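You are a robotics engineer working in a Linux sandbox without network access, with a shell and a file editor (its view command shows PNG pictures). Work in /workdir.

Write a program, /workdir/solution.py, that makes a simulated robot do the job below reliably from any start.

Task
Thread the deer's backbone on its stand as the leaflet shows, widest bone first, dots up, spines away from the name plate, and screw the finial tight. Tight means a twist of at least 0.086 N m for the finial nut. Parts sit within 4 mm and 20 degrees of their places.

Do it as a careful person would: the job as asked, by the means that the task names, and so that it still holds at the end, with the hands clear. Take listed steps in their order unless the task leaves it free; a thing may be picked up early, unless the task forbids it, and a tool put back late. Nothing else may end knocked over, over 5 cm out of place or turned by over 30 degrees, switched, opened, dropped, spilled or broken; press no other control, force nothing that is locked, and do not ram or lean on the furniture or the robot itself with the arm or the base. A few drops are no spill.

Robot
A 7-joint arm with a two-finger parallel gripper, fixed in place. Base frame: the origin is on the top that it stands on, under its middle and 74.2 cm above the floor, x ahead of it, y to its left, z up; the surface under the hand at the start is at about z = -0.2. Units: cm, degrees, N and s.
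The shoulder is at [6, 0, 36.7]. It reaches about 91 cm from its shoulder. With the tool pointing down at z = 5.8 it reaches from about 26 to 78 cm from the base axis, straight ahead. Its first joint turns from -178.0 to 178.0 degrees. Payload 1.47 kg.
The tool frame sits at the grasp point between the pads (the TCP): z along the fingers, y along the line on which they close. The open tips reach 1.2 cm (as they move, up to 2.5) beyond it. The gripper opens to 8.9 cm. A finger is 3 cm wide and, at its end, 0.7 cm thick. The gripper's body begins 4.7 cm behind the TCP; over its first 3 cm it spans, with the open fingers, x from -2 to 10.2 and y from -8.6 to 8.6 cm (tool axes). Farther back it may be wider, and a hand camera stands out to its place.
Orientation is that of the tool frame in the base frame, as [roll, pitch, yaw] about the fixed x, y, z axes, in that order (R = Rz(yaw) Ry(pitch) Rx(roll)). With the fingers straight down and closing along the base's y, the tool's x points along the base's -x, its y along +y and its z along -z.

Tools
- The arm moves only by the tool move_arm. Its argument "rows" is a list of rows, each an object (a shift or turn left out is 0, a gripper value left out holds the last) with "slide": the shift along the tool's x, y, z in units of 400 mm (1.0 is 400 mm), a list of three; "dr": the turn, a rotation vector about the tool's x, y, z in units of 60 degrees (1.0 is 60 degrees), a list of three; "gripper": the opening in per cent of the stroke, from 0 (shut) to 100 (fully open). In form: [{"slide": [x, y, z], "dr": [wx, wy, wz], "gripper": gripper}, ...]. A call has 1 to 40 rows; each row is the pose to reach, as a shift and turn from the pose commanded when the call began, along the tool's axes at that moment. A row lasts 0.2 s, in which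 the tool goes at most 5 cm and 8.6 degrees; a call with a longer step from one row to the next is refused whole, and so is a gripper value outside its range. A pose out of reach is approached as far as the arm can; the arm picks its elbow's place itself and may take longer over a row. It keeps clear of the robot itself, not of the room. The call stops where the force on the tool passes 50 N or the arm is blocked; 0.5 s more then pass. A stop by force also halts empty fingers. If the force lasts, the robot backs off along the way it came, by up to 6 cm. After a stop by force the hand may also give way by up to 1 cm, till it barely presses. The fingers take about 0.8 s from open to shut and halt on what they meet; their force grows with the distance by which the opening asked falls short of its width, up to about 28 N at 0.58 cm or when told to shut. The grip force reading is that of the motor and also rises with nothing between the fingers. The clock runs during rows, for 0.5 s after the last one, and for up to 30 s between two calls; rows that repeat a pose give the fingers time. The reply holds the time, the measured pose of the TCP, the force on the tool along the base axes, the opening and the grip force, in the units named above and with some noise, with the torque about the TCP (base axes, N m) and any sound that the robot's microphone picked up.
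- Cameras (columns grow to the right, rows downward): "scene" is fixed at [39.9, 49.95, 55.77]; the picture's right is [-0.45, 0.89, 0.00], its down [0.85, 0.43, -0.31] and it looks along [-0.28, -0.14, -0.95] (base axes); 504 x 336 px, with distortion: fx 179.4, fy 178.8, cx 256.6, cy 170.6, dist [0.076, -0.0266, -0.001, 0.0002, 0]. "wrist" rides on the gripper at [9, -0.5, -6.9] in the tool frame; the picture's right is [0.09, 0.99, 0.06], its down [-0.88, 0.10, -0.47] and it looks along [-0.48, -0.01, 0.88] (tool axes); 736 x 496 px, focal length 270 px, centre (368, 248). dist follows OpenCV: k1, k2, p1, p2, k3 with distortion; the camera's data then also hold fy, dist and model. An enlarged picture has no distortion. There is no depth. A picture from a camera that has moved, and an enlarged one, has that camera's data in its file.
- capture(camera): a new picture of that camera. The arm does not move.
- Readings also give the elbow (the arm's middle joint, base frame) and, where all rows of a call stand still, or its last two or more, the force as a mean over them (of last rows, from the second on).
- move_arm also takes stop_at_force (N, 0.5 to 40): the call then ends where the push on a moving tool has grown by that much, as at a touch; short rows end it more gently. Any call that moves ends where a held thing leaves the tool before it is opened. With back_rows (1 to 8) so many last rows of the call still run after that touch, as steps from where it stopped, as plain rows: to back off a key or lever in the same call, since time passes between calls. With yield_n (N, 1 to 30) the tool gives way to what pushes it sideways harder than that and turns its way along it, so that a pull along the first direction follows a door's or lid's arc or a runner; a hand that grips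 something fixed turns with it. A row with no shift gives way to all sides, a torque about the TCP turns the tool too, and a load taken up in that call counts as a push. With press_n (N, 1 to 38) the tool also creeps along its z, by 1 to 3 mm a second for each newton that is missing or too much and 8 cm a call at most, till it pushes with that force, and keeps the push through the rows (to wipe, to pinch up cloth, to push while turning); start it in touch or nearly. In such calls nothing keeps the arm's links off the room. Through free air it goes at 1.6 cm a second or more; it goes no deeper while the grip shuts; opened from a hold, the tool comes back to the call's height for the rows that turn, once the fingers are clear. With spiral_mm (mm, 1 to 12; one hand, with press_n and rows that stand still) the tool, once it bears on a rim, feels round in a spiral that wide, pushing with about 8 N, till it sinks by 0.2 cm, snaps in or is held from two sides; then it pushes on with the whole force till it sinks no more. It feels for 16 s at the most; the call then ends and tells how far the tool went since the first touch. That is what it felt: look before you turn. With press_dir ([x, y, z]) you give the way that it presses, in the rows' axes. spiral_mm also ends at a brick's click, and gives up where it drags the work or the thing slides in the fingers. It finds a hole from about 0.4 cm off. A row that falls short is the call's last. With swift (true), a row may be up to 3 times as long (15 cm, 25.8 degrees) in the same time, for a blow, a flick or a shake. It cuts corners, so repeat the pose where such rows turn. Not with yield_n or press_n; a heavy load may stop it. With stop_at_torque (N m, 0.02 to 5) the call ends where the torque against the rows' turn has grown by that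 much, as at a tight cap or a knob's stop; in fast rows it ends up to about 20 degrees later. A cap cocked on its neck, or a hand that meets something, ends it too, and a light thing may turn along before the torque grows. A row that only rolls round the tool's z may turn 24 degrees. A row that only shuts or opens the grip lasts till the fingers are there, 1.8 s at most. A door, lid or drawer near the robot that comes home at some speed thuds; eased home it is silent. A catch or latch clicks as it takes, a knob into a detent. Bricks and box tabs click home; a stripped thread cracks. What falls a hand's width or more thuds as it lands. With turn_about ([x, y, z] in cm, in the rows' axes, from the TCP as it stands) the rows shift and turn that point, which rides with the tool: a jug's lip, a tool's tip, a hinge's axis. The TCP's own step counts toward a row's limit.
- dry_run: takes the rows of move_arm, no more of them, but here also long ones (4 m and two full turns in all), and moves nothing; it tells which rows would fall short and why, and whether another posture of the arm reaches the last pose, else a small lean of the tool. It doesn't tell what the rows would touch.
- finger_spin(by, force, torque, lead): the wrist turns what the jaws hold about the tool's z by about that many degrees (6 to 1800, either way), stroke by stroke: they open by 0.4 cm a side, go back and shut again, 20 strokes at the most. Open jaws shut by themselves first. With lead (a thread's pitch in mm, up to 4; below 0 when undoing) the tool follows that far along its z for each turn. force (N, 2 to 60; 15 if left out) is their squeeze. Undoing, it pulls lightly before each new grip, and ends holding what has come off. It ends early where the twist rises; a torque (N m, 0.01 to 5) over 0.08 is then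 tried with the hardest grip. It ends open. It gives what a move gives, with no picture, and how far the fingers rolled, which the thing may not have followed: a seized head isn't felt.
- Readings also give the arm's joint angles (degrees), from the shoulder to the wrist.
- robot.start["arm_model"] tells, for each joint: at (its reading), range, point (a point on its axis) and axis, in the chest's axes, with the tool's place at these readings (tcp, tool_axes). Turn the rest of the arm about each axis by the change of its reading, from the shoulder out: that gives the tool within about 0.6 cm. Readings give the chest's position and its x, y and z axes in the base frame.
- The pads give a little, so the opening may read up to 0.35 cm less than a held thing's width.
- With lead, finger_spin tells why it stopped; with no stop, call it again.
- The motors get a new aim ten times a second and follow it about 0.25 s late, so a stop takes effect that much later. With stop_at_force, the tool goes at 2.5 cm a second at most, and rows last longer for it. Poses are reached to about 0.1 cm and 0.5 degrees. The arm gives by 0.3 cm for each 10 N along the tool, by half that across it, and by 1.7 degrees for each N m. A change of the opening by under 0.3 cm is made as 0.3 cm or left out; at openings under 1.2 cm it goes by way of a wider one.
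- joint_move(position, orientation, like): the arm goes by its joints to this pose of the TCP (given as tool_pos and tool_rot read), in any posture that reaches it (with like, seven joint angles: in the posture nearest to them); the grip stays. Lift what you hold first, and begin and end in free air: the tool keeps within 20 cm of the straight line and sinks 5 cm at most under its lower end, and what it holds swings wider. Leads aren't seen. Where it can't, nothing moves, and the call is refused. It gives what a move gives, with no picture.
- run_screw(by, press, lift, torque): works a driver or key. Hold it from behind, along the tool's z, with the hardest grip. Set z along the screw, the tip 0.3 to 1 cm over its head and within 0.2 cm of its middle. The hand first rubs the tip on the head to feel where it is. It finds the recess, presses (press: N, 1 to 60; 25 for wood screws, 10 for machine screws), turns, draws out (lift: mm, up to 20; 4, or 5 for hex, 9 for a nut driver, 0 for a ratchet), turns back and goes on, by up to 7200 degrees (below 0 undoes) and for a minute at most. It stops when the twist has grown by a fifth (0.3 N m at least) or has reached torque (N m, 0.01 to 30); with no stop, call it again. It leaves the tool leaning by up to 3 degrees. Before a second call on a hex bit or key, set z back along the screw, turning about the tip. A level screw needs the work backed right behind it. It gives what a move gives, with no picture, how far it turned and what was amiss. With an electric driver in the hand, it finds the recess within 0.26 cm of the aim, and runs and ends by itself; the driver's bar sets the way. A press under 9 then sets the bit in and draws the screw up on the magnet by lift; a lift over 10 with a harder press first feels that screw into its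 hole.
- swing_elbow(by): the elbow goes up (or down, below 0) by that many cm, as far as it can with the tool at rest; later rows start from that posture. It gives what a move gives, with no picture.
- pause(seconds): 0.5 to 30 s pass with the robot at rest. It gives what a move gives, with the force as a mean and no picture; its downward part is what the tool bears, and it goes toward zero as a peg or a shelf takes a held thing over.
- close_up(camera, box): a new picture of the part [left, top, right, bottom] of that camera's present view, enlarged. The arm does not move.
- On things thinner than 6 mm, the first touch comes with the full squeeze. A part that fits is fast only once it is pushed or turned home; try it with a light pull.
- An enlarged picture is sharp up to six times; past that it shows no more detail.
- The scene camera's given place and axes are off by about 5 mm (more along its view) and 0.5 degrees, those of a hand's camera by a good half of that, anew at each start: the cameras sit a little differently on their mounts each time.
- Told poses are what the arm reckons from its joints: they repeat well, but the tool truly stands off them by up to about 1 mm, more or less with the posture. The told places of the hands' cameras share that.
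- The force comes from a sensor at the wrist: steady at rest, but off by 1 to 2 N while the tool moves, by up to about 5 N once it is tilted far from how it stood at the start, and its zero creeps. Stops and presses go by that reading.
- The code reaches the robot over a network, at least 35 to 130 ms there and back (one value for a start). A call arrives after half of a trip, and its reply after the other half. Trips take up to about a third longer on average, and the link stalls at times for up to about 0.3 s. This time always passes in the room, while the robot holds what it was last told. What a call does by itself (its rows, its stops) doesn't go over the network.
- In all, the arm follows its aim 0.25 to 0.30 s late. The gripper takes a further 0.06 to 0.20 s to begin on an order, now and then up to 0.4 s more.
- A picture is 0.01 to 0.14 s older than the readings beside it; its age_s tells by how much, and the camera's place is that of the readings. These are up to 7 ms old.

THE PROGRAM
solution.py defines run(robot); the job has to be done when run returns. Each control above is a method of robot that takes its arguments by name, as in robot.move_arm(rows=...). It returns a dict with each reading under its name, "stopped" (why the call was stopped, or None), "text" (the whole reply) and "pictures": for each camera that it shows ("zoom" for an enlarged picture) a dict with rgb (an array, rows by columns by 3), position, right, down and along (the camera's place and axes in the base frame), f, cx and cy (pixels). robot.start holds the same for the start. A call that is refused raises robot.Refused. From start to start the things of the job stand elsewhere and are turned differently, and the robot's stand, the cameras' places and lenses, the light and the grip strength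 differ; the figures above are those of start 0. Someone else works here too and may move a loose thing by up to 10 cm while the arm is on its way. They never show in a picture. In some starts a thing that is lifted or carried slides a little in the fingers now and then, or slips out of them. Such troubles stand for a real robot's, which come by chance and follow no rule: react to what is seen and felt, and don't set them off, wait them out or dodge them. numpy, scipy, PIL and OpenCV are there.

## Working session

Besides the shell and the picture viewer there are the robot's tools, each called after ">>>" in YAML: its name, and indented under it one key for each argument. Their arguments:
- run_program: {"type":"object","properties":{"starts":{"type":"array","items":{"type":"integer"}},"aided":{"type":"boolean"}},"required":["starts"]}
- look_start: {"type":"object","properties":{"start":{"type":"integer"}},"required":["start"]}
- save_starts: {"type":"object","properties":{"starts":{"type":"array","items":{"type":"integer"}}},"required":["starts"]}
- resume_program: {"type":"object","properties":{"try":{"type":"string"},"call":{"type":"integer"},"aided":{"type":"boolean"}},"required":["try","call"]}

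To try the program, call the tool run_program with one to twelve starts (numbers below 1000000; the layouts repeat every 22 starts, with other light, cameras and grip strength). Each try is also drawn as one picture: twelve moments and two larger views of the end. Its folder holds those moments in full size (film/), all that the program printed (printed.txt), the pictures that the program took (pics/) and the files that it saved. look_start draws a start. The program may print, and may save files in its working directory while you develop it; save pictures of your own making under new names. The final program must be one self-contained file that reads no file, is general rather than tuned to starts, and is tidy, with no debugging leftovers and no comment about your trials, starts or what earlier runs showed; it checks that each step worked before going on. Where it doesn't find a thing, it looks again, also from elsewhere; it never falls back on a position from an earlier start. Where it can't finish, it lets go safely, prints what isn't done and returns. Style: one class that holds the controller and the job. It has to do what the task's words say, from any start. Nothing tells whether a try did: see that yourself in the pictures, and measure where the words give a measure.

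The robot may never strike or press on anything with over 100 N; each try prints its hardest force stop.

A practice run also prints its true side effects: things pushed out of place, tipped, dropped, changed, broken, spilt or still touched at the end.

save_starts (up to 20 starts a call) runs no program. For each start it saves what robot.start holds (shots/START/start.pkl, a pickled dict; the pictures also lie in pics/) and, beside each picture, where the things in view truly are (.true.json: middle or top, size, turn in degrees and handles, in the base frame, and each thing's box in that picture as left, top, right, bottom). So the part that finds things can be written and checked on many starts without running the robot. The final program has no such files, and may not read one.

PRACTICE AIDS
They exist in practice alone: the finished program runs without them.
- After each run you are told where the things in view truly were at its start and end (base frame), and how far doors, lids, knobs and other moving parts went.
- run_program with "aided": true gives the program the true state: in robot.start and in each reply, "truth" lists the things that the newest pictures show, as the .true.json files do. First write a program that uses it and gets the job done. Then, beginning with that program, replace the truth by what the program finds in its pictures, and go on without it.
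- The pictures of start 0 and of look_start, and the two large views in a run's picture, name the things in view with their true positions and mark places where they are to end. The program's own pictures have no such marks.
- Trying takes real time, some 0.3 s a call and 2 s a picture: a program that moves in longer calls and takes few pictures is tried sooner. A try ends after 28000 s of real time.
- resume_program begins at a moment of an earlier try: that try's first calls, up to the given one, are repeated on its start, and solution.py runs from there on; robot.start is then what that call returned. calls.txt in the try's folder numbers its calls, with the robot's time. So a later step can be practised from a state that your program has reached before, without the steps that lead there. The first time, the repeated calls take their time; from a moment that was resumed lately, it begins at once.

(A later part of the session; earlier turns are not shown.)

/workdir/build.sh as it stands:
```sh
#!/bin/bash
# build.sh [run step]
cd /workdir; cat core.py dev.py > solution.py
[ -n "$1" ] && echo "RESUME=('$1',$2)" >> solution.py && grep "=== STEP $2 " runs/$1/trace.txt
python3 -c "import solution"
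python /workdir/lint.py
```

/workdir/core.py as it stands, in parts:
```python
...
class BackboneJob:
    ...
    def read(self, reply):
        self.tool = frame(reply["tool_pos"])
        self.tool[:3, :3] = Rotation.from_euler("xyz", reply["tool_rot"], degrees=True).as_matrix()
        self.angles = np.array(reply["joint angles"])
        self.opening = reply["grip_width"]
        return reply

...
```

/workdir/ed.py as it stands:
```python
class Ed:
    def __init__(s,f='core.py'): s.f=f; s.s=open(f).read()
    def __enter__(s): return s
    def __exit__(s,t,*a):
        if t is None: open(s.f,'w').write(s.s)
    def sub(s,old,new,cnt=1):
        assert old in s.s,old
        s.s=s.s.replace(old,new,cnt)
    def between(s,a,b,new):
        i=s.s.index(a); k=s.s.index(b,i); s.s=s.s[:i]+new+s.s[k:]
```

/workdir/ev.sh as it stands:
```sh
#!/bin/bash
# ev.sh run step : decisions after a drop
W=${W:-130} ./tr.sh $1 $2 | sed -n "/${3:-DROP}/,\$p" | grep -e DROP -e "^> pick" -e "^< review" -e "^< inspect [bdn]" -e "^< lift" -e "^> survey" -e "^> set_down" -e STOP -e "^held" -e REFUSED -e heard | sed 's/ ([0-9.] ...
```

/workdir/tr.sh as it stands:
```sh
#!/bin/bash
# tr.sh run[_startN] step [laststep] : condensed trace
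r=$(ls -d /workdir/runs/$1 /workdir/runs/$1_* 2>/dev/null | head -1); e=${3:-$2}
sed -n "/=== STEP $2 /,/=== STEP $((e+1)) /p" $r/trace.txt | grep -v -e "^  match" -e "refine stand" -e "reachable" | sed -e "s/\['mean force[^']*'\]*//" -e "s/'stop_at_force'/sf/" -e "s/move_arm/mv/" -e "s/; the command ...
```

```bash
cd /workdir; sed -n 50,277p core.py; sed -n 507,742p core.py
```

```text
# ---------------------------------------------------------------- geometry

def frame(at=(0, 0, 0), turn=(0, 0, 0)):
    """The pose with this origin and rotation vector."""
    pose = np.eye(4)
    pose[:3, :3] = cv2.Rodrigues(np.radians(np.asarray(turn, float)))[0]
    pose[:3, 3] = at
    return pose


def hand_frame(at, heading, lean=0):
    """Fingers down and camera side toward the heading; a lean swings the fingers that way."""
    return frame(at, (0, 0, heading)) @ frame(turn=(0, -lean, 0)) @ frame(turn=(180, 0, 0))


def corner_frame(at, heading, lean, behind):
    """The hand frame that has the fingers' lowest corners so far behind this point."""
    corner = np.subtract(at, (*behind * toward(heading), 0))
    return hand_frame(corner, heading, lean) @ frame((FINGER_HALF_WIDTH, 0, -FINGER_TIP))


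def finger_span(lean, rise):
    """From where to where a leaning finger reaches ahead of its lowest corner, so far above that."""
    cos, sin = toward(lean + 1e-6)
    return -rise * sin / cos, np.minimum(rise * cos / sin, (2 * FINGER_HALF_WIDTH - rise * sin) / cos)


def raised(pose, by):
    return frame((0, 0, by)) @ pose


def apply(pose, points):
    return np.asarray(points) @ pose[:3, :3].T + pose[:3, 3]


def turn_of(pose):
    return Rotation.from_matrix(pose[:3, :3]).as_rotvec(degrees=True)


def heading_of(vector):
    return np.degrees(np.arctan2(vector[1], vector[0]))


def toward(heading):
    return np.array([np.cos(np.radians(heading)), np.sin(np.radians(heading))])


def tilt_of(pose):
    return np.degrees(np.arccos(np.clip(pose[2, 2], -1, 1)))


def apart(a, b):
    """The level distance between two poses."""
    return norm(a[:2, 3] - b[:2, 3])


def box_distance(points, low, high):
    beyond = np.maximum(np.subtract(low, points), np.subtract(points, high))
    return norm(np.maximum(beyond, 0), axis=-1) + np.minimum(beyond.max(axis=-1), 0)


def hidden_by_box(eye, points, low, high, margin):
    rays = points - eye + 1e-9
    a, b = (np.minimum(low, high) - margin - eye) / rays, (np.maximum(low, high) + margin - eye) / rays
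    enter, leave = np.minimum(a, b).max(axis=1), np.maximum(a, b).min(axis=1)
    return (enter < leave) & (enter < 1) & (leave > 0)


def pillar_distance(points, at, radius, top):
    beyond = np.c_[norm(points[:, :2] - at, axis=1) - radius, points[:, 2] - top]
    return norm(np.maximum(beyond, 0), axis=1) + np.minimum(beyond.max(axis=1), 0)


# ---------------------------------------------------------------- shapes of the kit

def circle(centre, radius, count, sign=0):
    angle = (np.arange(count) + 0.5) * 2 * np.pi / count
    cos, sin, zero = np.cos(angle), np.sin(angle), np.zeros(count)
    return np.c_[centre + radius * np.c_[cos, sin, zero], -sin, cos, zero, zero + sign]


def path(corners, spacing, sign=0):
    corners = np.asarray(corners, float)
    legs = np.diff(corners, axis=0)
    ends = np.r_[0, np.cumsum(norm(legs, axis=1))]
    along = np.arange(spacing / 2, ends[-1], spacing)
    leg = np.searchsorted(ends, along) - 1
    tangent = legs[leg] / norm(legs[leg], axis=1)[:, None]
    return np.c_[corners[leg] + tangent * (along - ends[leg])[:, None], tangent, 0 * along + sign]


def rectangle(x, y, z):
    return np.array([(x, -y, z), (x, y, z), (-x, y, z), (-x, -y, z), (x, -y, z)])


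def lathe(profile, at=(0, 0), count=48):
    """Points on a turned shape with these (radius, height) steps."""
    return np.vstack([circle((*at, z), radius, count)[:, :3] for radius, z in profile])


def silhouette(points, eye, spacing, sign=0):
    """The outline of a convex shape as seen from the eye."""
    rays = points - eye
    along = rays.mean(axis=0) / norm(rays.mean(axis=0))
    right = np.cross(along, np.eye(3)[np.argmin(abs(along))])
    flat = np.c_[rays @ right, rays @ np.cross(right, along)] / (rays @ along)[:, None]
    hull = cv2.convexHull(np.float32(1000 * flat), returnPoints=False).ravel()
    return path(points[np.r_[hull, hull[0]]], spacing, sign)


def facing(rim, eye):
    """The part of a rim round the z axis that is turned to the eye."""
    return rim[rim[:, :2] @ eye[:2] > (rim[:, :2] ** 2).sum(axis=1)]


def sees_underside(eye):
    return bool(eye[2] < -0.3 * norm(eye))


def wing(rank, side, z):
    widest = np.array([(1.62, -.57), (3.32, -.9), (5.31, -1.77), (5.53, -1.1), (3.9, .18), (1.57, .74)])
    narrowest = np.array([(1.63, -.6), (2.15, -1.05), (2.86, -1.6), (3.06, -1.05), (2.5, -.1), (1.58, .62)])
    corners = widest + (narrowest - widest) * rank / (BONES - 1)
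    return np.c_[corners * (side, 1), np.full(len(corners), z)][::side]


def spine_end(rank):
    return 4.63 - 0.14 * rank


def spine(rank, z):
    return [(0.2, 2.8, z), (0.2, spine_end(rank), z), (-0.2, spine_end(rank), z), (-0.2, 2.8, z)]


BONE_FLIP = frame((0, 0, 1.9), (0, 180, 0))
BONE_DOTS = np.vstack([circle((side * 2.26, -0.1, 1.267), 0.48, 14) for side in (1, -1)])
BONE_FACE = np.vstack([circle((0, 0, 1.9), 1.654, 48, 1), path(rectangle(0.394, 0.247, 1.817), 0.13, -1),
                       *(circle((side * 1.061, 2.215, 1.642), 0.37, 10, 1) for side in (1, -1))])
BOARD_SIDES = np.vstack([path([(-6, side, 0.75 - PEG_SEAT), (6, side, 0.75 - PEG_SEAT)], 0.2) for side in (2.5, -2.5)])
DISC_SOLID = lathe([(1.5, 0), (1.5, 0.25), (1.5, 0.5)])
NUT_SOLID = lathe([(0.8, 0), (1.225, 0.32), (1.225, 0.65), (1.225, 1.0), (1.245, 1.33), (0.88, 1.85), (0.36, 2.12), (0.01, 2.19)])
NUT_UNDERSIDE = np.vstack([circle((0, 0, 0), 0.22, 30, 1), circle((0, 0, 0), 0.8, 16)])
BASE_SOLID = np.vstack([lathe([(0.25, 0.2), (0.25, 1.75), (0.18, 1.93), (0.01, 2.0)], corner[:2], 12)
                        for corner in rectangle(6.25, 4.75, 0)[:4]])
ROD_SOLID = np.vstack([rectangle(0.345, 0.195, z)[:4] for z in (COLLAR_TOP, ROD_SHOULDER)])
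STUD_SOLID = lathe([(0.2, ROD_SHOULDER), (0.2, ROD_TIP - 0.17), (0.1, ROD_TIP)])


@lru_cache(None)
def bone_limbs(rank):
    return np.vstack([path(corners, 0.3, 1) for corners in (wing(rank, 1, 1.1), wing(rank, -1, 1.1), spine(rank, 1.45))])


@lru_cache(None)
def solid_of(kind, rank):
    """Points on a part's surface."""
    if kind != "bone":
        return DISC_SOLID if kind == "disc" else NUT_SOLID
    levels = np.linspace(0.3, 1.6, 7)
    body = lathe([(1.65, 0), (1.65, 0.15), (1.65, 0.3), (1.4, 0.95), (1.65, 1.6), (1.65, 1.75), (1.65, 1.9)])
    posts = [lathe([(0.37, z) for z in levels], (side * 1.06, 2.2), 12) for side in (1, -1)]
    edges = [spine(rank, z) for z in levels] + [wing(rank, side, z) for side in (1, -1) for z in (0.75, 1, 1.2)]
    edges += [[(1.2, 1.2, z), (1.2, 2.3, z), (0, 2.95, z), (-1.2, 2.3, z), (-1.2, 1.2, z)] for z in (0.75, 1.2)]
    return np.vstack([body, *posts, *(path(corners, 0.15)[:, :3] for corners in edges)])


def outline_of(part, eye, sharp):
    """A thing's edges as seen from the eye; with sharp, those alone that serve for exact measuring."""
    if part.kind == "bone":
        edges = np.vstack([BONE_FACE] + [BONE_DOTS] * int(eye[2] > 0) + [bone_limbs(part.rank)] * (not sharp))
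        side = frame() if eye[2] > 0 else BONE_FLIP
        return np.c_[apply(side, edges[:, :3]), edges[:, 3:6] @ side[:3, :3].T, edges[:, 6]]
    if part.kind == "disc":
        return np.vstack([silhouette(DISC_SOLID, eye, 0.2), facing(circle((0, 0, 0.5), 1.5, 48), eye),
                          circle((0, 0, 0.5), 0.48, 16)])
    if part.kind == "board":
        return BOARD_SIDES
    if part.kind == "nut":
        rim = circle((0, 0, 1.33), 1.245, 64) if eye[2] > 0 else circle((0, 0, 0.32), 1.225, 64)
        return np.vstack([silhouette(NUT_SOLID, eye, 0.12), facing(rim, eye)] + [NUT_UNDERSIDE] * sees_underside(eye))
    if part.kind == "stand":
        base = silhouette(BASE_SOLID, eye, 0.4)
        return base if part.load else np.vstack([base, circle((0, 0, 2.73), 1.98, 40, 1)])
    stud, rod = silhouette(STUD_SOLID, eye, 0.06), silhouette(ROD_SOLID, eye, 0.12)
    bare = max(COLLAR_TOP + part.load + 0.1, ROD_SHOULDER - 2.5)
    return np.vstack([stud[stud[:, 2] > ROD_SHOULDER + 0.05], rod[rod[:, 2] > bare], circle((0, 0, ROD_TIP), 0.1, 8)])


# ---------------------------------------------------------------- picture helpers

def sample(image, pixels):
    pixels = np.float32(pixels)
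    return cv2.remap(image, pixels[..., 0], pixels[..., 1], cv2.INTER_LINEAR, borderMode=cv2.BORDER_REPLICATE)


def edge_maps(image, bins):
    """For each direction, how clearly the picture gets darker that way; then the same for any change."""
    logs = np.log(cv2.GaussianBlur(image, (0, 0), 0.7) + 12)
    across, down = (cv2.Sobel(logs, cv2.CV_32F, *order) / 8 for order in ((1, 0), (0, 1)))
    total = np.sqrt((across ** 2 + down ** 2).sum(axis=2)) + 1e-6
    signed, unsigned = [], []
    for index in range(bins):
        cos, sin = np.float32(toward(index * 360 / bins))
        slope = cos * across + sin * down
        size = norm(slope, axis=2)
        unsigned.append(size / (size + 0.04) * (size / total) ** 6)
        signed.append(unsigned[-1] * (slope.sum(axis=2) < 0))
    return np.array([(each + cv2.dilate(each, np.ones((3, 3)))) / 2 for each in signed + unsigned])


def ring_mean(mask, inner, outer):
    """For each ground cell, the mean of the mask between two distances from it."""
    steps = np.arange(-round(outer / CELL), round(outer / CELL) + 1) * CELL
    distance = np.hypot(*np.meshgrid(steps, steps))
    kernel = np.float32((distance >= inner) & (distance <= outer))
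    return cv2.filter2D(np.float32(mask), -1, kernel / kernel.sum())


def peaks(score, least, spacing, most):
    """The ground places of the highest separate scores."""
    score, found = score.copy(), []
    while len(found) < most and score.max() > least:
        row, column = np.unravel_index(score.argmax(), score.shape)
        found.append(GROUND[row, column])
        cv2.circle(score, (int(column), int(row)), int(spacing / CELL), 0, -1)
    return found



    @staticmethod
    def camera_pose(picture):
        pose = frame(picture["position"])
        pose[:3, :3] = np.column_stack([picture["right"], picture["down"], picture["along"]])
        return pose

    def view_of(self, picture):
        return Record(image=np.float32(picture["rgb"]), tool=self.camera_pose(picture) @ inv(self.told_mount),
                      f=picture["f"], centre=np.array([picture["cx"], picture["cy"]]) - 0.5, opening=self.opening)

    def wide_view(self):
        self.lens = self.view_of(self.robot.capture(camera="wrist")["pictures"]["wrist"])
        return self.lens

    def close_view(self, point, radius):
        """An enlarged picture of what lies within the radius of the point, or None if that is out of view."""
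        local = apply(inv(self.tool @ self.mount), point)
        size = np.array(self.lens.image.shape[1::-1])
        middle = self.lens.centre + self.lens.f * local[:2] / local[2]
        if local[2] < 2 or (middle < 0).any() or (middle > size).any():
            return None
        half = size * np.clip(self.lens.f * radius * norm(local) / local[2] ** 2 / size[1], 1 / 12, 0.49)
        middle = np.clip(middle, half, size - half)
        reply = self.robot.close_up(camera="wrist", box=np.r_[middle - half, middle + half].tolist())
        return self.view_of(reply["pictures"]["zoom"])

    def eye(self, view):
        return (view.tool @ self.mount)[:3, 3]

    def project(self, view, points):
        local = apply(inv(view.tool @ self.mount), points)
        return view.centre + view.f * local[..., :2] / np.maximum(local[..., 2:], 0.1)

    def pixels_per_cm(self, view, point):
        return view.f / apply(inv(view.tool @ self.mount), point)[2]

    def unproject(self, view, pixel, height):
        ray = (view.tool @ self.mount)[:3, :3] @ np.r_[(pixel - view.centre) / view.f, 1]
        return self.eye(view) + ray * (height - self.eye(view)[2]) / ray[2]

    def visible(self, view, points, margin=0.1):
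        """Which points are in the picture and behind neither the gripper nor the robot's pedestal."""
        pixels = self.project(view, points)
        shown = ((pixels > 2) & (pixels < np.array(view.image.shape[1::-1]) - 3)).all(axis=-1)
        local = apply(inv(view.tool), points[shown])
        pad = view.opening / 2
        tip = np.sqrt(5.5 ** 2 - (pad - 0.9) ** 2) - 3
        boxes = np.array([((-1.5, pad, -2), (1.5, pad + 0.7, tip)), ((-1.5, pad, -3), (1.5, pad + 1.5, tip - 1.2)),
                          ((-1.6, min(pad, 1.5), -6), (1.6, pad + 4.5, tip - 3.8)), ((-2.6, 0, -15), (2.6, 5.5, -4.4))])
        hidden = hidden_by_box(self.eye(view), points[shown], *PEDESTAL, 0.3)
        for box, mirror in product(boxes, ((1, 1, 1), (1, -1, 1))):
            hidden |= hidden_by_box(self.mount[:3, 3], local, *box * mirror, margin)
        shown[shown] = ~hidden
        return shown

    # ------------------------------------------------------------ fitting shapes to pictures

    def trace(self, view, part, pose, sharp):
        """A thing's visible outline at this pose: its rows, their pixels and their normals in the picture."""
        outline = outline_of(part, apply(inv(pose), self.eye(view)) / self.scale, sharp)
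        outline = outline[self.visible(view, apply(pose, outline[:, :3] * self.scale))]
        in_shade = part.kind == "bone" and 60 < tilt_of(pose) < 120
        outline[:, 6] *= not in_shade
        pixels = self.project(view, apply(pose, outline[:, :3] * self.scale))
        ahead = self.project(view, apply(pose, (outline[:, :3] + 0.01 * outline[:, 3:6]) * self.scale)) - pixels
        return outline, pixels, ahead[:, ::-1] * (-1, 1) / (norm(ahead, axis=1)[:, None] + 1e-9)

    def match(self, view, guesses, anchor, reach, density):
        """Slides each (thing, pose) level within the reach of the anchor point; gives the best score, thing and pose."""
        bins = 16
        shrink = min(1.0, density / self.pixels_per_cm(view, anchor))
        span = int(reach * self.pixels_per_cm(view, anchor) * shrink) + 1
        small = cv2.resize(view.image, None, fx=shrink, fy=shrink, interpolation=cv2.INTER_AREA)
        maps = np.pad(edge_maps(small, bins), ((0, 0), (span, span + 1), (span, span + 1)))
        windows = np.lib.stride_tricks.sliding_window_view(maps, (2 * span + 1,) * 2, axis=(1, 2))
        best = (0, *guesses[0])
        for part, pose in guesses:
            outline, pixels, normals = self.trace(view, part, pose, False)
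            if len(outline) < 20:
                continue
            direction = np.round((heading_of(normals.T) + 180 * (outline[:, 6] < 0)) * bins / 360).astype(int) % bins
            column, row = np.round((pixels + 0.5) * shrink - 0.5).astype(int).T
            scores = windows[direction + bins * (outline[:, 6] == 0), row, column].sum(axis=0) / (len(outline) + 5)
            if scores.max() > best[0]:
                shift = (np.array(np.unravel_index(scores.argmax(), scores.shape))[::-1] - span) / shrink
                found = self.unproject(view, self.project(view, anchor) + shift, anchor[2])
                best = (scores.max(), part, frame(found - anchor) @ pose)
        return best

    def find_edges(self, view, part, pose, reach):
        """For the points of a thing's outline, the clearest edge in the picture within the reach."""
        outline, pixels, normals = self.trace(view, part, pose, True)
        if not len(outline):
            return Record(view=view, points=outline[:, :3], pixels=pixels, normals=normals, sought=0)
        density = self.pixels_per_cm(view, apply(pose, outline[:, :3].mean(axis=0) * self.scale))
        steps = np.linspace(-1, 1, 25) * max(3, reach * density)
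        smooth = cv2.GaussianBlur((view.image / 255) ** 2.2, (0, 0), max(0.8, steps[-1] / 14))
        light = sample(smooth, pixels[:, None] + steps[:, None] * normals[:, None])
        slope = np.gradient(light, axis=1)
        size = norm(slope, axis=2) * (slope.sum(axis=2) * outline[:, 6:] <= 0)
        before, here, after = size[:, :-2], size[:, 1:-1], size[:, 2:]
        merit = here * (here >= before) * (here >= after) * np.exp(-0.7 * (steps[1:-1] / steps[-1]) ** 2)
        merit /= (light[:, 1:-1].mean(axis=2) + 0.001) ** 0.77
        best = np.arange(len(merit)), merit.argmax(axis=1)
        between = (after - before)[best] / np.maximum(2 * (2 * here - before - after)[best], 1e-9)
        pixels = pixels + normals * (steps[1:-1][best[1]] + np.clip(between, -0.5, 0.5) * steps[13])[:, None]
        clear = merit[best] > 0.011
        return Record(view=view, points=outline[clear, :3], pixels=pixels[clear], normals=normals[clear] / density,
                      sought=len(outline))

    def misfit(self, edges, pose):
        """How many cm each found edge lies off the outline at this pose."""
        return ((self.project(edges.view, apply(pose, edges.points * self.scale)) - edges.pixels) * edges.normals).sum(axis=1)

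    def refine(self, view, part, pose, free, reaches=(0.25, 0.15, 0.08)):
        """Fits the free coordinates of a pose to the picture; also gives the share of the outline that is met."""
        def moved(values):
            change = np.zeros(6)
            change[list(free)] = values
            return pose @ frame(change[:3], 20 * change[3:])

        for reach in reaches:
            edges = self.find_edges(view, part, pose, reach)
            pose = moved(least_squares(lambda values: np.r_[self.misfit(edges, moved(values)), 0.02 * values],
                                       np.zeros(len(free)), loss="cauchy", f_scale=reach / 5, max_nfev=25).x)
        edges = self.find_edges(view, part, pose, 1.5 * reaches[-1])
        return pose, (abs(self.misfit(edges, pose)) < reaches[-1] / 2.5).sum() / max(30, edges.sought)

    # ------------------------------------------------------------ finding things

    def top_of(self, part):
        return apply(part.pose, (0, 0, HEIGHT[part.kind] * self.scale))

    def middle_of(self, part):
        return apply(part.pose, (0, 0, HEIGHT[part.kind] * self.scale / 2))

    def flip(self, part):
        """The change of a part's frame that turns it over where it lies."""
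        return frame((0, 0, HEIGHT[part.kind] * self.scale), (0, 180, 0))

    def resting(self, part, roll):
        """The part's pose on a level surface when it is rolled about its x by so many degrees."""
        pose = frame(turn=(roll, 0, 0))
        return raised(pose, -apply(pose, solid_of(part.kind, part.rank))[:, 2].min() * self.scale)

    def guesses(self, view, kind, point, lies):
        """Things of this kind in the direction of the point: every turn of each (roll, height of the middle)."""
        found = []
        for roll, height in lies:
            middle = self.unproject(view, self.project(view, point), self.table + height * self.scale)
            yaws = {"bone": range(0, 360, 8), "stand": range(0, 180, 4)}.get(kind, range(0, 360, 15 if roll else 360))
            for rank, yaw in product((0, 2, 4, 5) if kind == "bone" else (0,), yaws):
                pose = frame(middle, (0, 0, yaw)) @ frame(turn=(roll, 0, 0)) @ frame((0, 0, -HEIGHT[kind] * self.scale / 2))
                if kind == "nut" or apply(inv(pose), self.eye(view))[2] > 0.3 * norm(self.eye(view) - middle):
                    found.append((Record(kind=kind, rank=rank, load=self.stand.load if self.stand else 0), pose))
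        return found

    def inspect(self, kind, point, reach=1.8):
        """Looks closely for a thing of this kind with its middle in the direction of the point; gives it, or None."""
        view = self.close_view(point, RADIUS[kind] + reach + 0.2)
        if view is None:
            return None
        upright = [(0, foot + HEIGHT[kind] / 2) for foot in ((PEG_SEAT, 0) if kind == "disc" else (0,))]
        turning = (YAW,) * (kind in ("bone", "stand"))
        tries = [(upright, (X, Y, Z) + turning)]
        if self.calibrated and kind != "stand":
            tries += [(lies, (X, Y, Z, ROLL, PITCH) + turning) for lies in (*FALLEN[kind], upright)]
        best = None
        for lies, free in tries:
            guesses = self.guesses(view, kind, point, lies)
            upside_down = lies[0][0] == 180
            if guesses and (not best or best.quality < (0.88 if upside_down else 0.78)):
                score, part, pose = self.match(view, guesses, point, reach, {"bone": 7, "stand": 4}.get(kind, 12))
                if score < LEAST_MATCH:
                    continue
                reaches = (0.6, 0.4, 0.25) if kind == "stand" else (0.25, 0.25, 0.15, 0.08)
                part.pose, part.quality = self.refine(view, part, pose, free, reaches)
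                part.view = view
                if part.quality > 0.6 and self.describe(part) and (not best or part.quality > best.quality + 0.05):
                    best = part
        return best

    def describe(self, part):
        """Works out how a fitted thing lies and what it rests on; tells whether that is plausible."""
        view, kind = part.view, part.kind
        foot = part.pose[2, 3] if kind == "stand" else apply(part.pose, solid_of(kind, part.rank) * self.scale)[:, 2].min()
        part.on_peg = kind == "disc" and tilt_of(part.pose) < 8 and foot > self.table + 1.2
        part.excess = foot - self.table - PEG_SEAT * self.scale * part.on_peg
        doubt = (0.02 if self.calibrated and kind != "stand" else 0.14) * (self.eye(view)[2] - self.table)
        if abs(part.excess) > doubt and not (self.calibrated and 0 < part.excess < 4):
            return False
        if kind == "nut":
            from_below = sees_underside(apply(inv(part.pose), self.eye(view)))
            brass = np.median(self.warmth(view, circle(self.middle_of(part), 0.6, 24)[:, :3])) > 0.5
            if not brass or from_below and not self.shows_hole(view, part.pose):
                return False
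            unsteady = 3 < tilt_of(part.pose) < 75
            part.quality += 0.3 * from_below - 0.2 * unsteady
        if kind == "bone":
            widths = [(Record(kind=kind, rank=rank), part.pose) for rank in range(BONES)]
            part.rank = self.match(view, widths, self.top_of(part), 0.05, 10)[1].rank
            if self.shows_dots(view, part.pose) is False:
                part.pose = part.pose @ self.flip(part)
        elif part.on_peg:
            turns = [(Record(kind="board"), part.pose @ frame(turn=(0, 0, yaw))) for yaw in range(0, 180, 2)]
            part.pose[:3, :3] = self.match(view, turns, self.top_of(part), 0.3, 12)[2][:3, :3]
        elif tilt_of(part.pose) > 5:
            part.pose = part.pose @ frame(turn=(0, 0, heading_of(part.pose[2, :2]) - (90 if kind == "nut" else 22.5)))
        part.roll = 0 if kind == "disc" else 90 * round(tilt_of(part.pose) / 90)
        if abs(part.excess) <= doubt:
            top = max(self.top_of(part), part.pose[:3, 3], key=lambda point: point[2])
            part.pose = frame(self.unproject(view, self.project(view, top), top[2] - part.excess) - top) @ part.pose
        return True

    def shows_dots(self, view, pose):
        """Whether a bone's wings are coloured on the face that is taken for its top; None if they are hidden."""
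        wings = np.array([(2.1, -0.25, 1.27), (-2.1, -0.25, 1.27)])
        sight = apply(inv(pose), self.eye(view)) / self.scale - wings
        points = apply(pose, np.array([wings, [(1, 0, 1.9), (-1, 0, 1.9)]]) * self.scale)
        shown = self.visible(view, points).all(axis=0) & (norm((wings + sight * 0.63 / sight[:, 2:])[:, :2], axis=1) > 1.8)
        wing, face = np.log(sample(cv2.GaussianBlur(view.image, (0, 0), 1.5), self.project(view, points)) + 6)
        return bool(np.ptp(wing - face, axis=1)[shown].max() > 0.3) if shown.any() else None

    def warmth(self, view, points):
        """How much redder than blue the picture is at these points."""
        logs = np.log(sample(cv2.GaussianBlur(view.image, (0, 0), 1), self.project(view, points[None]))[0] + 5)
        return logs[:, 0] - logs[:, 2]

    def shows_hole(self, view, pose):
        """Whether the nut's hole is where this pose puts it; by its outline alone the nut is much the same either way up."""
        rings = np.array([circle((0, 0, 0), radius, 16)[:, :3] for radius in (0.13, 0.33)]) * self.scale
        inside, around = sample(view.image.mean(axis=2), self.project(view, apply(pose, rings)))
        return np.median(inside - 0.53 * around) < 0

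    def spot(self):
```

```bash
cd /workdir; W=150 ./tr.sh 042_start160 13 | sed -n '1,32p'; echo ....; W=150 ./tr.sh 042_start175 13 | sed -n '1,28p' | grep -v "#"; echo ...; W=150 ./tr.sh 042_start171 12 | sed -n '1,50p' | grep -v "joint_move"
```

```text
=== STEP 13 after call 398
> screw_finial
> fetch nut 0 0
> pick nut0 [19.08 11.33 -0.06] yaw 0.0 [47]
   #399 t542.1 mv 2  [34.67, 41.33, 24.14] F [-0.1, 0.7, 0.3] Tz -0.02 w 3.7 0.0  
   #400 t544.4 joint_move   [19.27, 11.47, 8.04] F [-0.8, 0.1, 0.3] Tz 0.02 w 3.7 0.1 q [ -19    6   54  165   -4   37 -170]  
> review nut0 [19.08 11.33 -0.06] yaw 0.0
   #401 t545.5 pause  {'seconds': 0.5} [19.32, 11.46, 8.03] F [-0.9, 0.2, 0.4] Tz 0.03 w 3.7 0.1  
< inspect None (0.9s)
< review None (1.8s)
< pick False (5.3s)
   #403 t547.3 mv 2  [19.36, 11.47, 8.01] F [-0.5, 0.7, 0.6] Tz 0.04 w 8.88 0.0  
   #404 t549.6 mv 4  [19.4, 11.48, 14.03] F [-0.6, 0.7, -0.1] Tz 0.04 w 8.88 0.0  
> survey  [19.32 11.46]
   #405 t551.4 joint_move   [31.12, 21.55, 14.08] F [-0.2, 1.2, 0.4] Tz -0.02 w 8.88 0.1 q [ -60   20   94  155  -38   33 -141]  
   #406 t554.0 joint_move   [34.57, 16.54, 35.11] F [-0.2, 0.8, 0.8] Tz -0.04 w 8.88 0.1 q [ 18 -32   0 144  22  66 -91]  
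spot pic 131 [('bone', [26.0, 49.0]), ('bone', [28.0, 42.0]), ('bone', [46.0, 20.0]), ('bone', [53.0, 20.0]), ('bone', [46.0, 37.0]), ('bone', [28.0, 
  refine nut pic[132] q0.34 [41.2  31.85 -7.6 ] yaw 0.0 d [ 0.95  1.3  -7.54]
  refine nut pic[132] q0.32 [41.15 31.68 -4.45] yaw -74.0 tilt 161.6 d [ 0.88  1.21 -6.41]
  refine nut pic[132] q0.36 [37.46 31.02  2.74] yaw 89.4 tilt 91.9 d [-0.13 -0.36  1.69]
  refine nut pic[132] q0.29 [40.46 30.35 -3.37] yaw 158.1 tilt 53.5 d [ 0.53  0.34 -3.67]
  refine nut pic[132] q0.29 [41.06 31.68 -7.08] yaw -0.2 tilt 6.5 d [ 0.81  1.13 -7.02]
< inspect None (1.7s)
  refine nut pic[133] q0.33 [40.5   9.92 -3.11] yaw 0.0 d [ 0.39 -0.98 -3.05]
  refine nut pic[133] q0.42 [40.53 11.03  1.61] yaw -32.6 tilt 157.0 d [ 0.09 -0.2  -0.25]
  refine nut pic[133] q0.24 [40.03 10.49  3.33] yaw -176.7 tilt 97.8 d [-0.23  0.54  2.29]
  refine nut pic[133] q0.42 [40.12 10.51 -0.01] yaw 136.5 tilt 23.8 d [ 0.26  0.02 -0.32]
  refine nut pic[133] q0.31 [40.28 10.22 -1.78] yaw -0.2 tilt 6.9 d [ 0.17 -0.68 -1.72]
< inspect None (1.5s)
   #410 t557.6 joint_move   [14.44, 31.94, 35.03] F [-0.5, 0.2, 0.1] Tz -0.03 w 8.88 0.0 q [ 62 -32   1 145  22  66 -92]  
spot pic 134 [('bone', [39.0, 49.0]), ('bone', [29.0, 49.0]), ('bone', [-14.0, 56.0]), ('bone', [46.0, 61.0]), ('bone', [58.0, 66.0]), ('bone', [51.0,
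< inspect None (1.4s)
....
=== STEP 13 after call 399
> screw_finial
> fetch nut 0 0
> pick nut0 [ 52.32 -17.87  -0.46] yaw 0.0 [23]
> review nut0 [ 52.32 -17.87  -0.46] yaw 0.0
< inspect None (0.7s)
< review None (1.7s)
< pick False (4.0s)
> survey  [ 52.31 -17.83]
spot pic 145 [('bone', [39.0, -11.0]), ('bone', [36.0, -2.0]), ('bone', [71.0, -10.0]), ('bone', [44.0, -67.0]), ('bone', [65.0, -4.0]), ('bone', [78.
  refine nut pic[146] q0.89 [ 57.88 -21.15  -0.09] yaw 0.0 d [-0.09  0.11  0.36]
< inspect nut0 [ 57.93 -21.22  -0.46] yaw 0.0 (1.3s)
  refine nut pic[147] q0.30 [ 36.82 -62.02   1.19] yaw -132.8 tilt 126.6 d [-0.15 -0.17 -0.12]
< inspect None (0.8s)
< survey True (6.0s)
> pick nut0 [ 57.93 -21.22  -0.46] yaw 0.0 [24]
> review nut0 [ 57.93 -21.22  -0.46] yaw 0.0
  refine nut pic[148] q0.92 [ 57.92 -21.33  -0.43] yaw 0.0 d [-0.05  0.01  0.03]
< inspect nut0 [ 57.9  -21.32  -0.46] yaw 0.0 (0.7s)
...
=== STEP 12 after call 364
> add bone 5
> fetch bone 5 0
> pick bone5 [44.85 61.   -0.23] yaw 102.8 [1]
   #365 t459.2 mv 2  [39.16, 24.32, 24.26] F [-0.2, -0.6, 1.0] Tz -0.02 w 2.17 0.0  
> review bone5 [44.85 61.   -0.23] yaw 102.8
   #367 t464.8 pause  {'seconds': 0.5} [40.58, 60.03, 7.57] F [0.1, -0.9, 0.7] Tz -0.01 w 2.17 0.1  
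  refine bone pic[133] q0.90 [44.99 61.12 -0.26] yaw 103.1 d [ 0.05 -0.06 -0.03]
< inspect bone5 [45.   61.12 -0.23] yaw 103.1 (1.0s)
< review bone5 [45.   61.12 -0.23] yaw 103.1 (1.9s)
> lift bone5 [45.   61.12 -0.23] yaw 103.1 
   #369 t466.3 mv 3  [40.81, 60.08, 5.09] F [-0.1, -0.9, 0.8] Tz 0.0 w 2.17 0.0  
   #370 t468.4 mv 8 {sf: 5} [40.85, 60.23, 3.37] F [-0.7, -1.7, 3.0] Tz -0.01 w 2.13 0.0 STOP stopped in row 8: the force on the tool changed by as mu
   #371 t469.6 mv 3  [40.76, 60.05, 7.46] F [0.0, -0.6, 0.7] Tz -0.01 w 2.17 0.0  
< lift False (3.8s)
< pick False (9.8s)
> pick bone5 [45.   61.12 -0.23] yaw 103.1 [1]
   #372 t470.6 mv 2  [40.76, 60.05, 7.45] F [-0.1, -0.7, 0.7] Tz -0.01 w 2.17 0.1  
> review bone5 [45.   61.12 -0.23] yaw 103.1
   #374 t472.5 pause  {'seconds': 0.5} [40.79, 60.14, 7.55] F [-0.3, -0.8, 0.6] Tz -0.02 w 2.17 0.0  
< inspect None (1.4s)
< review None (2.1s)
< pick False (3.5s)
   #376 t474.6 mv 2  [40.79, 60.14, 7.55] F [-0.3, -0.8, 0.7] Tz -0.02 w 8.89 0.1  
   #377 t476.0 mv 4  [40.79, 60.11, 14.07] F [-0.2, -1.0, 0.7] Tz -0.01 w 8.89 0.0  
> survey  [40.79 60.14]
spot pic 135 [('bone', [40.0, 64.0]), ('bone', [33.0, 32.0]), ('bone', [56.0, 50.0]), ('bone', [-0.0, 95.0]), ('bone', [80.0, 63.0]), ('bone', [55.0, 
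  refine bone pic[136] q0.97 [40.01 63.65 -0.16] yaw 97.7 d [ 0.06 -0.02  0.07]
< inspect bone5 [40.02 63.67 -0.23] yaw 97.7 (1.5s)
  refine bone pic[137] q0.36 [33.82 29.18  0.51] yaw 150.3 d [-0.01  0.4   0.73]
  refine bone pic[137] q0.31 [33.52 30.37  1.18] yaw -100.6 tilt 24.5 d [0.04 0.15 0.35]
  refine bone pic[137] q0.41 [32.48 31.78  4.78] yaw 110.2 tilt 81.5 d [0.26 1.76 3.53]
  refine bone pic[137] q0.36 [33.75 29.96  2.01] yaw 147.1 tilt 7.3 d [-0.08  1.18  2.24]
< inspect None (1.6s)
  refine bone pic[138] q0.30 [58.34 49.52  1.65] yaw -172.5 tilt 86.4 d [-0.13 -0.14  0.4 ]
< inspect None (1.6s)
< inspect None (1.6s)
  refine bone pic[140] q0.22 [56.92 45.42 -0.96] yaw -92.5 tilt 81.4 d [ 1.02 -0.25 -2.22]
< inspect None (1.6s)
< survey True (11.4s)
> pick bone5 [40.02 63.67 -0.23] yaw 97.7 [1]
   #385 t483.9 mv 2  [33.95, 48.51, 34.98] F [0.0, -0.7, 0.5] Tz 0.02 w 2.13 0.1  
> review bone5 [40.02 63.67 -0.23] yaw 97.7
   #387 t487.2 pause  {'seconds': 0.5} [35.72, 63.06, 7.58] F [-0.2, -0.9, 0.8] Tz 0.0 w 2.13 0.0  
  refine bone pic[141] q0.94 [39.95 63.64 -0.23] yaw 97.7 d [ 0.07 -0.   -0.01]
< inspect bone5 [39.95 63.64 -0.23] yaw 97.7 (1.1s)
```

```bash
cd /workdir; N=20 ./ev.sh 042_start160 13 fetch; sed -n 938,1072p core.py
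```

```text
> pick nut0 [19.08 11.33 -0.06] yaw 0.0 [47]
< review None
> survey  [19.32 11.46]
< inspect nut0 [18.06  1.94 -0.06] yaw 0.0
> pick nut0 [18.06  1.94 -0.06] yaw 0.0 [24]
< inspect nut0 [18.06  1.81 -0.06] yaw 0.0
< review nut0 [18.06  1.81 -0.06] yaw 0.0
< lift True
> set_down 0
   REFUSED joint_move {'position': [53.11682591305309, 4.7519494169429635, 8.005025201838437], 'orientation': [-179.9924789556908,
> pick nut0 [53.75  4.75 -0.06] yaw 0.0 [24]
< inspect nut0 [53.71  4.81 -0.06] yaw 0.0
< review nut0 [53.71  4.81 -0.06] yaw 0.0
< lift True
held True ([0.003, -0.032, 2.85], 'axis', array([0.89, 0.19]))
held True ([0.006, -0.031, 2.845], 'axis', array([0.97, 0.15]))
   #455 t637.0 mv 25 {sf: 3} [28.87, 44.61, 18.83] F [-0.7, 0.2, 0.2] Tz -0.01 w 2.28 28.1 STOP stopped in row 19: the force on th
        return hand_frame(point, heading, lean) @ frame(-sight)

    def calibrate(self):
        """Finds the camera's true mount, the kit's scale and the table's height from views round a bone."""
        def awkwardness(part):
            return abs(norm(part.pose[:2, 3] - SHOULDER) - 45) + 2 * max(0, 20 - apart(part.pose, self.stand.pose))

        for bone in sorted((part for part in self.loose if part.kind == "bone"), key=awkwardness):
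            out = heading_of(bone.pose[:2, 3] - SHOULDER)
            sightings = []
            for swivel, *sight in ((0, 25, 30, 25), (130, 0, 17, 30), (70, 25, 16, 5), (10, -10, 17, 25, 7),
                                   (10, -10, 17, 25, -7), (-20, 30, 16, 30), (-75, 0, 24, 10), (-130, 15, 16, 30)):
                if self.visit(self.looking_pose(self.top_of(bone), out + swivel, *sight)):
                    self.read(self.robot.pause(seconds=0.5))
                    sightings.append(self.inspect("bone", self.middle_of(bone)))
            sightings = [each for each in sightings if each]
            if len(sightings) >= 5 and self.adjust(sightings):
                return
        raise RuntimeError("the hand camera could not be calibrated")

    def adjust(self, sightings):
        """Fits mount, scale and one bone pose to all sightings of a bone; keeps them if they agree."""
        before = self.mount, self.scale
        bone = sightings[-1]

        def adopt(values):
            self.mount = self.told_mount @ frame(values[:3], values[3:6])
            self.scale = before[1] * (1 + values[6] / 10)
            return bone.pose @ frame(values[7:10], (0, 0, values[10]))

        def misfit(values):
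            pose = adopt(values)
            return np.concatenate([self.misfit(each, pose) for each in edges] + [0.01 * values])

        edges = [self.find_edges(each.view, each, each.pose, 0.15) for each in sightings]
        values = least_squares(misfit, np.zeros(11), loss="soft_l1", f_scale=0.05).x
        for reach in (0.12, 0.06):
            pose = adopt(values)
            edges = [self.find_edges(each.view, each, pose, reach) for each in sightings]
            values = least_squares(misfit, values, loss="cauchy", f_scale=reach / 4).x
        pose = adopt(values)
        if any((abs(self.misfit(each, pose)) < 0.04).sum() < 0.6 * each.sought for each in edges):
            self.mount, self.scale = before
            return False
        rise = pose[2, 3] - self.resting(bone, bone.roll)[2, 3] - self.table
        self.table, self.calibrated = self.table + rise, True
        for part in self.loose + [self.stand]:
            pose = self.match(part.view, [(part, raised(part.pose, rise))], self.top_of(part), 1.5, 8)[2]
            part.pose = self.refine(part.view, part, pose, (X, Y))[0]
        self.pegs = [part.pose[:2, 3] for part in self.loose if part.on_peg]
        return True

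    # ------------------------------------------------------------ the stand

    def on_rod(self, height):
        """The pose of a part whose underside is on the rod at this nominal height."""
        return raised(self.stand.pose, height * self.scale)

    def sees_name_plate(self):
        """Whether the side that is taken for the stand's front bears the brass plate."""
        def face(columns):
            return apply(self.stand.pose, np.array(list(product(columns, [-5], (0.6, 0.8, 1.2, 1.4)))) * self.scale)

        seen = self.inspect("stand", self.middle_of(self.stand)) or self.inspect("stand", self.middle_of(self.stand), 11)
        if seen is None:
            return False
        self.adopt_stand(seen.pose)
        plate, rim = (np.median(self.warmth(seen.view, face(columns)))
                      for columns in (np.linspace(-3.8, 3.8, 30), (-5.8, -5.4, -5, 5, 5.4, 5.8)))
        return plate - rim > 0.25

    def adopt_stand(self, pose):
        """Takes over a pose of the stand's symmetric base, keeping its front where it was."""
        flipped = pose[:3, 1] @ self.stand.pose[:3, 1] < 0
        self.stand.pose = pose @ frame(turn=(0, 0, 180 * flipped))

    def find_front(self):
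        """Turns the stand's frame so that its y points away from the name plate."""
        if self.stand.pose[:2, 1] @ (self.stand.pose[:2, 3] - SHOULDER) < 0:
            self.stand.pose = self.stand.pose @ frame(turn=(0, 0, 180))
        for (swivel, lean, distance), _ in product(((0, 0, 37), (40, -10, 40), (-40, -10, 40), (0, 5, 48)), range(2)):
            heading = heading_of(-self.stand.pose[:2, 1]) + swivel
            if self.visit(self.looking_pose(self.top_of(self.stand), heading, lean, distance, 32)) and self.sees_name_plate():
                return
            self.stand.pose = self.stand.pose @ frame(turn=(0, 0, 180))
        raise RuntimeError("the name plate was not found")

    def rod_view_pose(self, side, ahead=5.0):
        """A tool pose over the stand from which the rod's tip shows beside whatever is held."""
        above = self.on_rod(ROD_TIP)[:3, 3] + (0, 0, 7.5)
        return hand_frame(above, heading_of(-self.stand.pose[:2, 1])) @ frame((-ahead, side, 0))

    def check_stand(self):
        """Goes over the stand and measures its base, wherever it has been moved to; tells whether it could."""
        for side in (4.5, -4.5, 4.5):
            if self.travel(self.rod_view_pose(side)):
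                before, middle = self.stand.pose, self.middle_of(self.stand)
                seen = self.inspect("stand", middle) or self.inspect("stand", middle, 11)
                if seen:
                    self.adopt_stand(raised(seen.pose, (before - seen.pose)[2, 3]))
                    if apart(before, seen.pose) < 0.8:
                        return True
            if not self.feels_held():
                break
        return False

    def locate_rod(self):
        """Measures the rod's tip from two sides; tells whether it could."""
        tip, sightings = Record(kind="tip", load=self.stand.load), []
        anchor = self.on_rod(ROD_TIP - 0.7)[:3, 3]
        for side, ahead in ROD_VIEWS:
            goal = self.rod_view_pose(side, ahead)
            if apart(goal, self.tool) > 1 and not self.glide(goal):
                return False
            view = self.close_view(anchor, 2)
            pose = self.match(view, [(tip, self.stand.pose)], anchor, 0.45, 40)[2]
            pose, quality = self.refine(view, tip, pose, (X, Y), (0.1, 0.06, 0.04))
            ray = self.eye(view) - anchor
            if quality > 0.45:
                sightings.append(Record(side=side, foot=pose[:3, 3], ray=ray / ray[2]))
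                if any(self.cross(other, sightings[-1]) for other in sightings if other.side * side < 0):
                    return True
        return False

    def cross(self, first, second):
        """Puts the stand where two lines of sight to its rod meet; tells whether they do."""
        gap, spread = second.foot - first.foot, second.ray - first.ray
        rise = -gap @ spread / (spread @ spread)
        if norm(gap + rise * spread) > 0.2 or abs(first.foot[2] + rise - self.table) > 0.5:
            return False
        self.stand_heights.append(first.foot[2] + rise)
        rise = np.median(self.stand_heights) - first.foot[2]
        self.stand.pose[:3, 3] = (first.foot + second.foot + rise * (first.ray + second.ray)) / 2
        return True
```

```bash
cd /workdir; python - <<'E'
from ed import Ed
with Ed() as e:
    e.sub("the kit's scale is measured at each start.","the kit's scale is measured with the hand camera.")
E
./build.sh; cp core.py keep/core_v12.py; cp core.py solution.py; python -c "import ast;ast.parse(open('solution.py').read())"; grep -n -i -E "open\(|pickle|imwrite|truth|print\(|#" solution.py; wc solution.py; awk 'length>135' solution.py | wc -l
```

```text
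50:# ---------------------------------------------------------------- geometry
123:# ---------------------------------------------------------------- shapes of the kit
238:# ---------------------------------------------------------------- picture helpers
315:    # ------------------------------------------------------------ kinematics and room
404:    # ------------------------------------------------------------ moving
506:    # ------------------------------------------------------------ pictures
563:    # ------------------------------------------------------------ fitting shapes to pictures
636:    # ------------------------------------------------------------ finding things
990:    # ------------------------------------------------------------ the stand
1073:    # ------------------------------------------------------------ picking up
1314:    # ------------------------------------------------------------ threading
1435:    # ------------------------------------------------------------ the finial
1492:    # ------------------------------------------------------------ the job
1519:            print("The backbone is threaded and the finial is tight.")
1522:            print(f"Stopped at {left[0]}: {trouble}. Not put on: {', '.join(left)}.")
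 1528  9754 82392 solution.py
0
```

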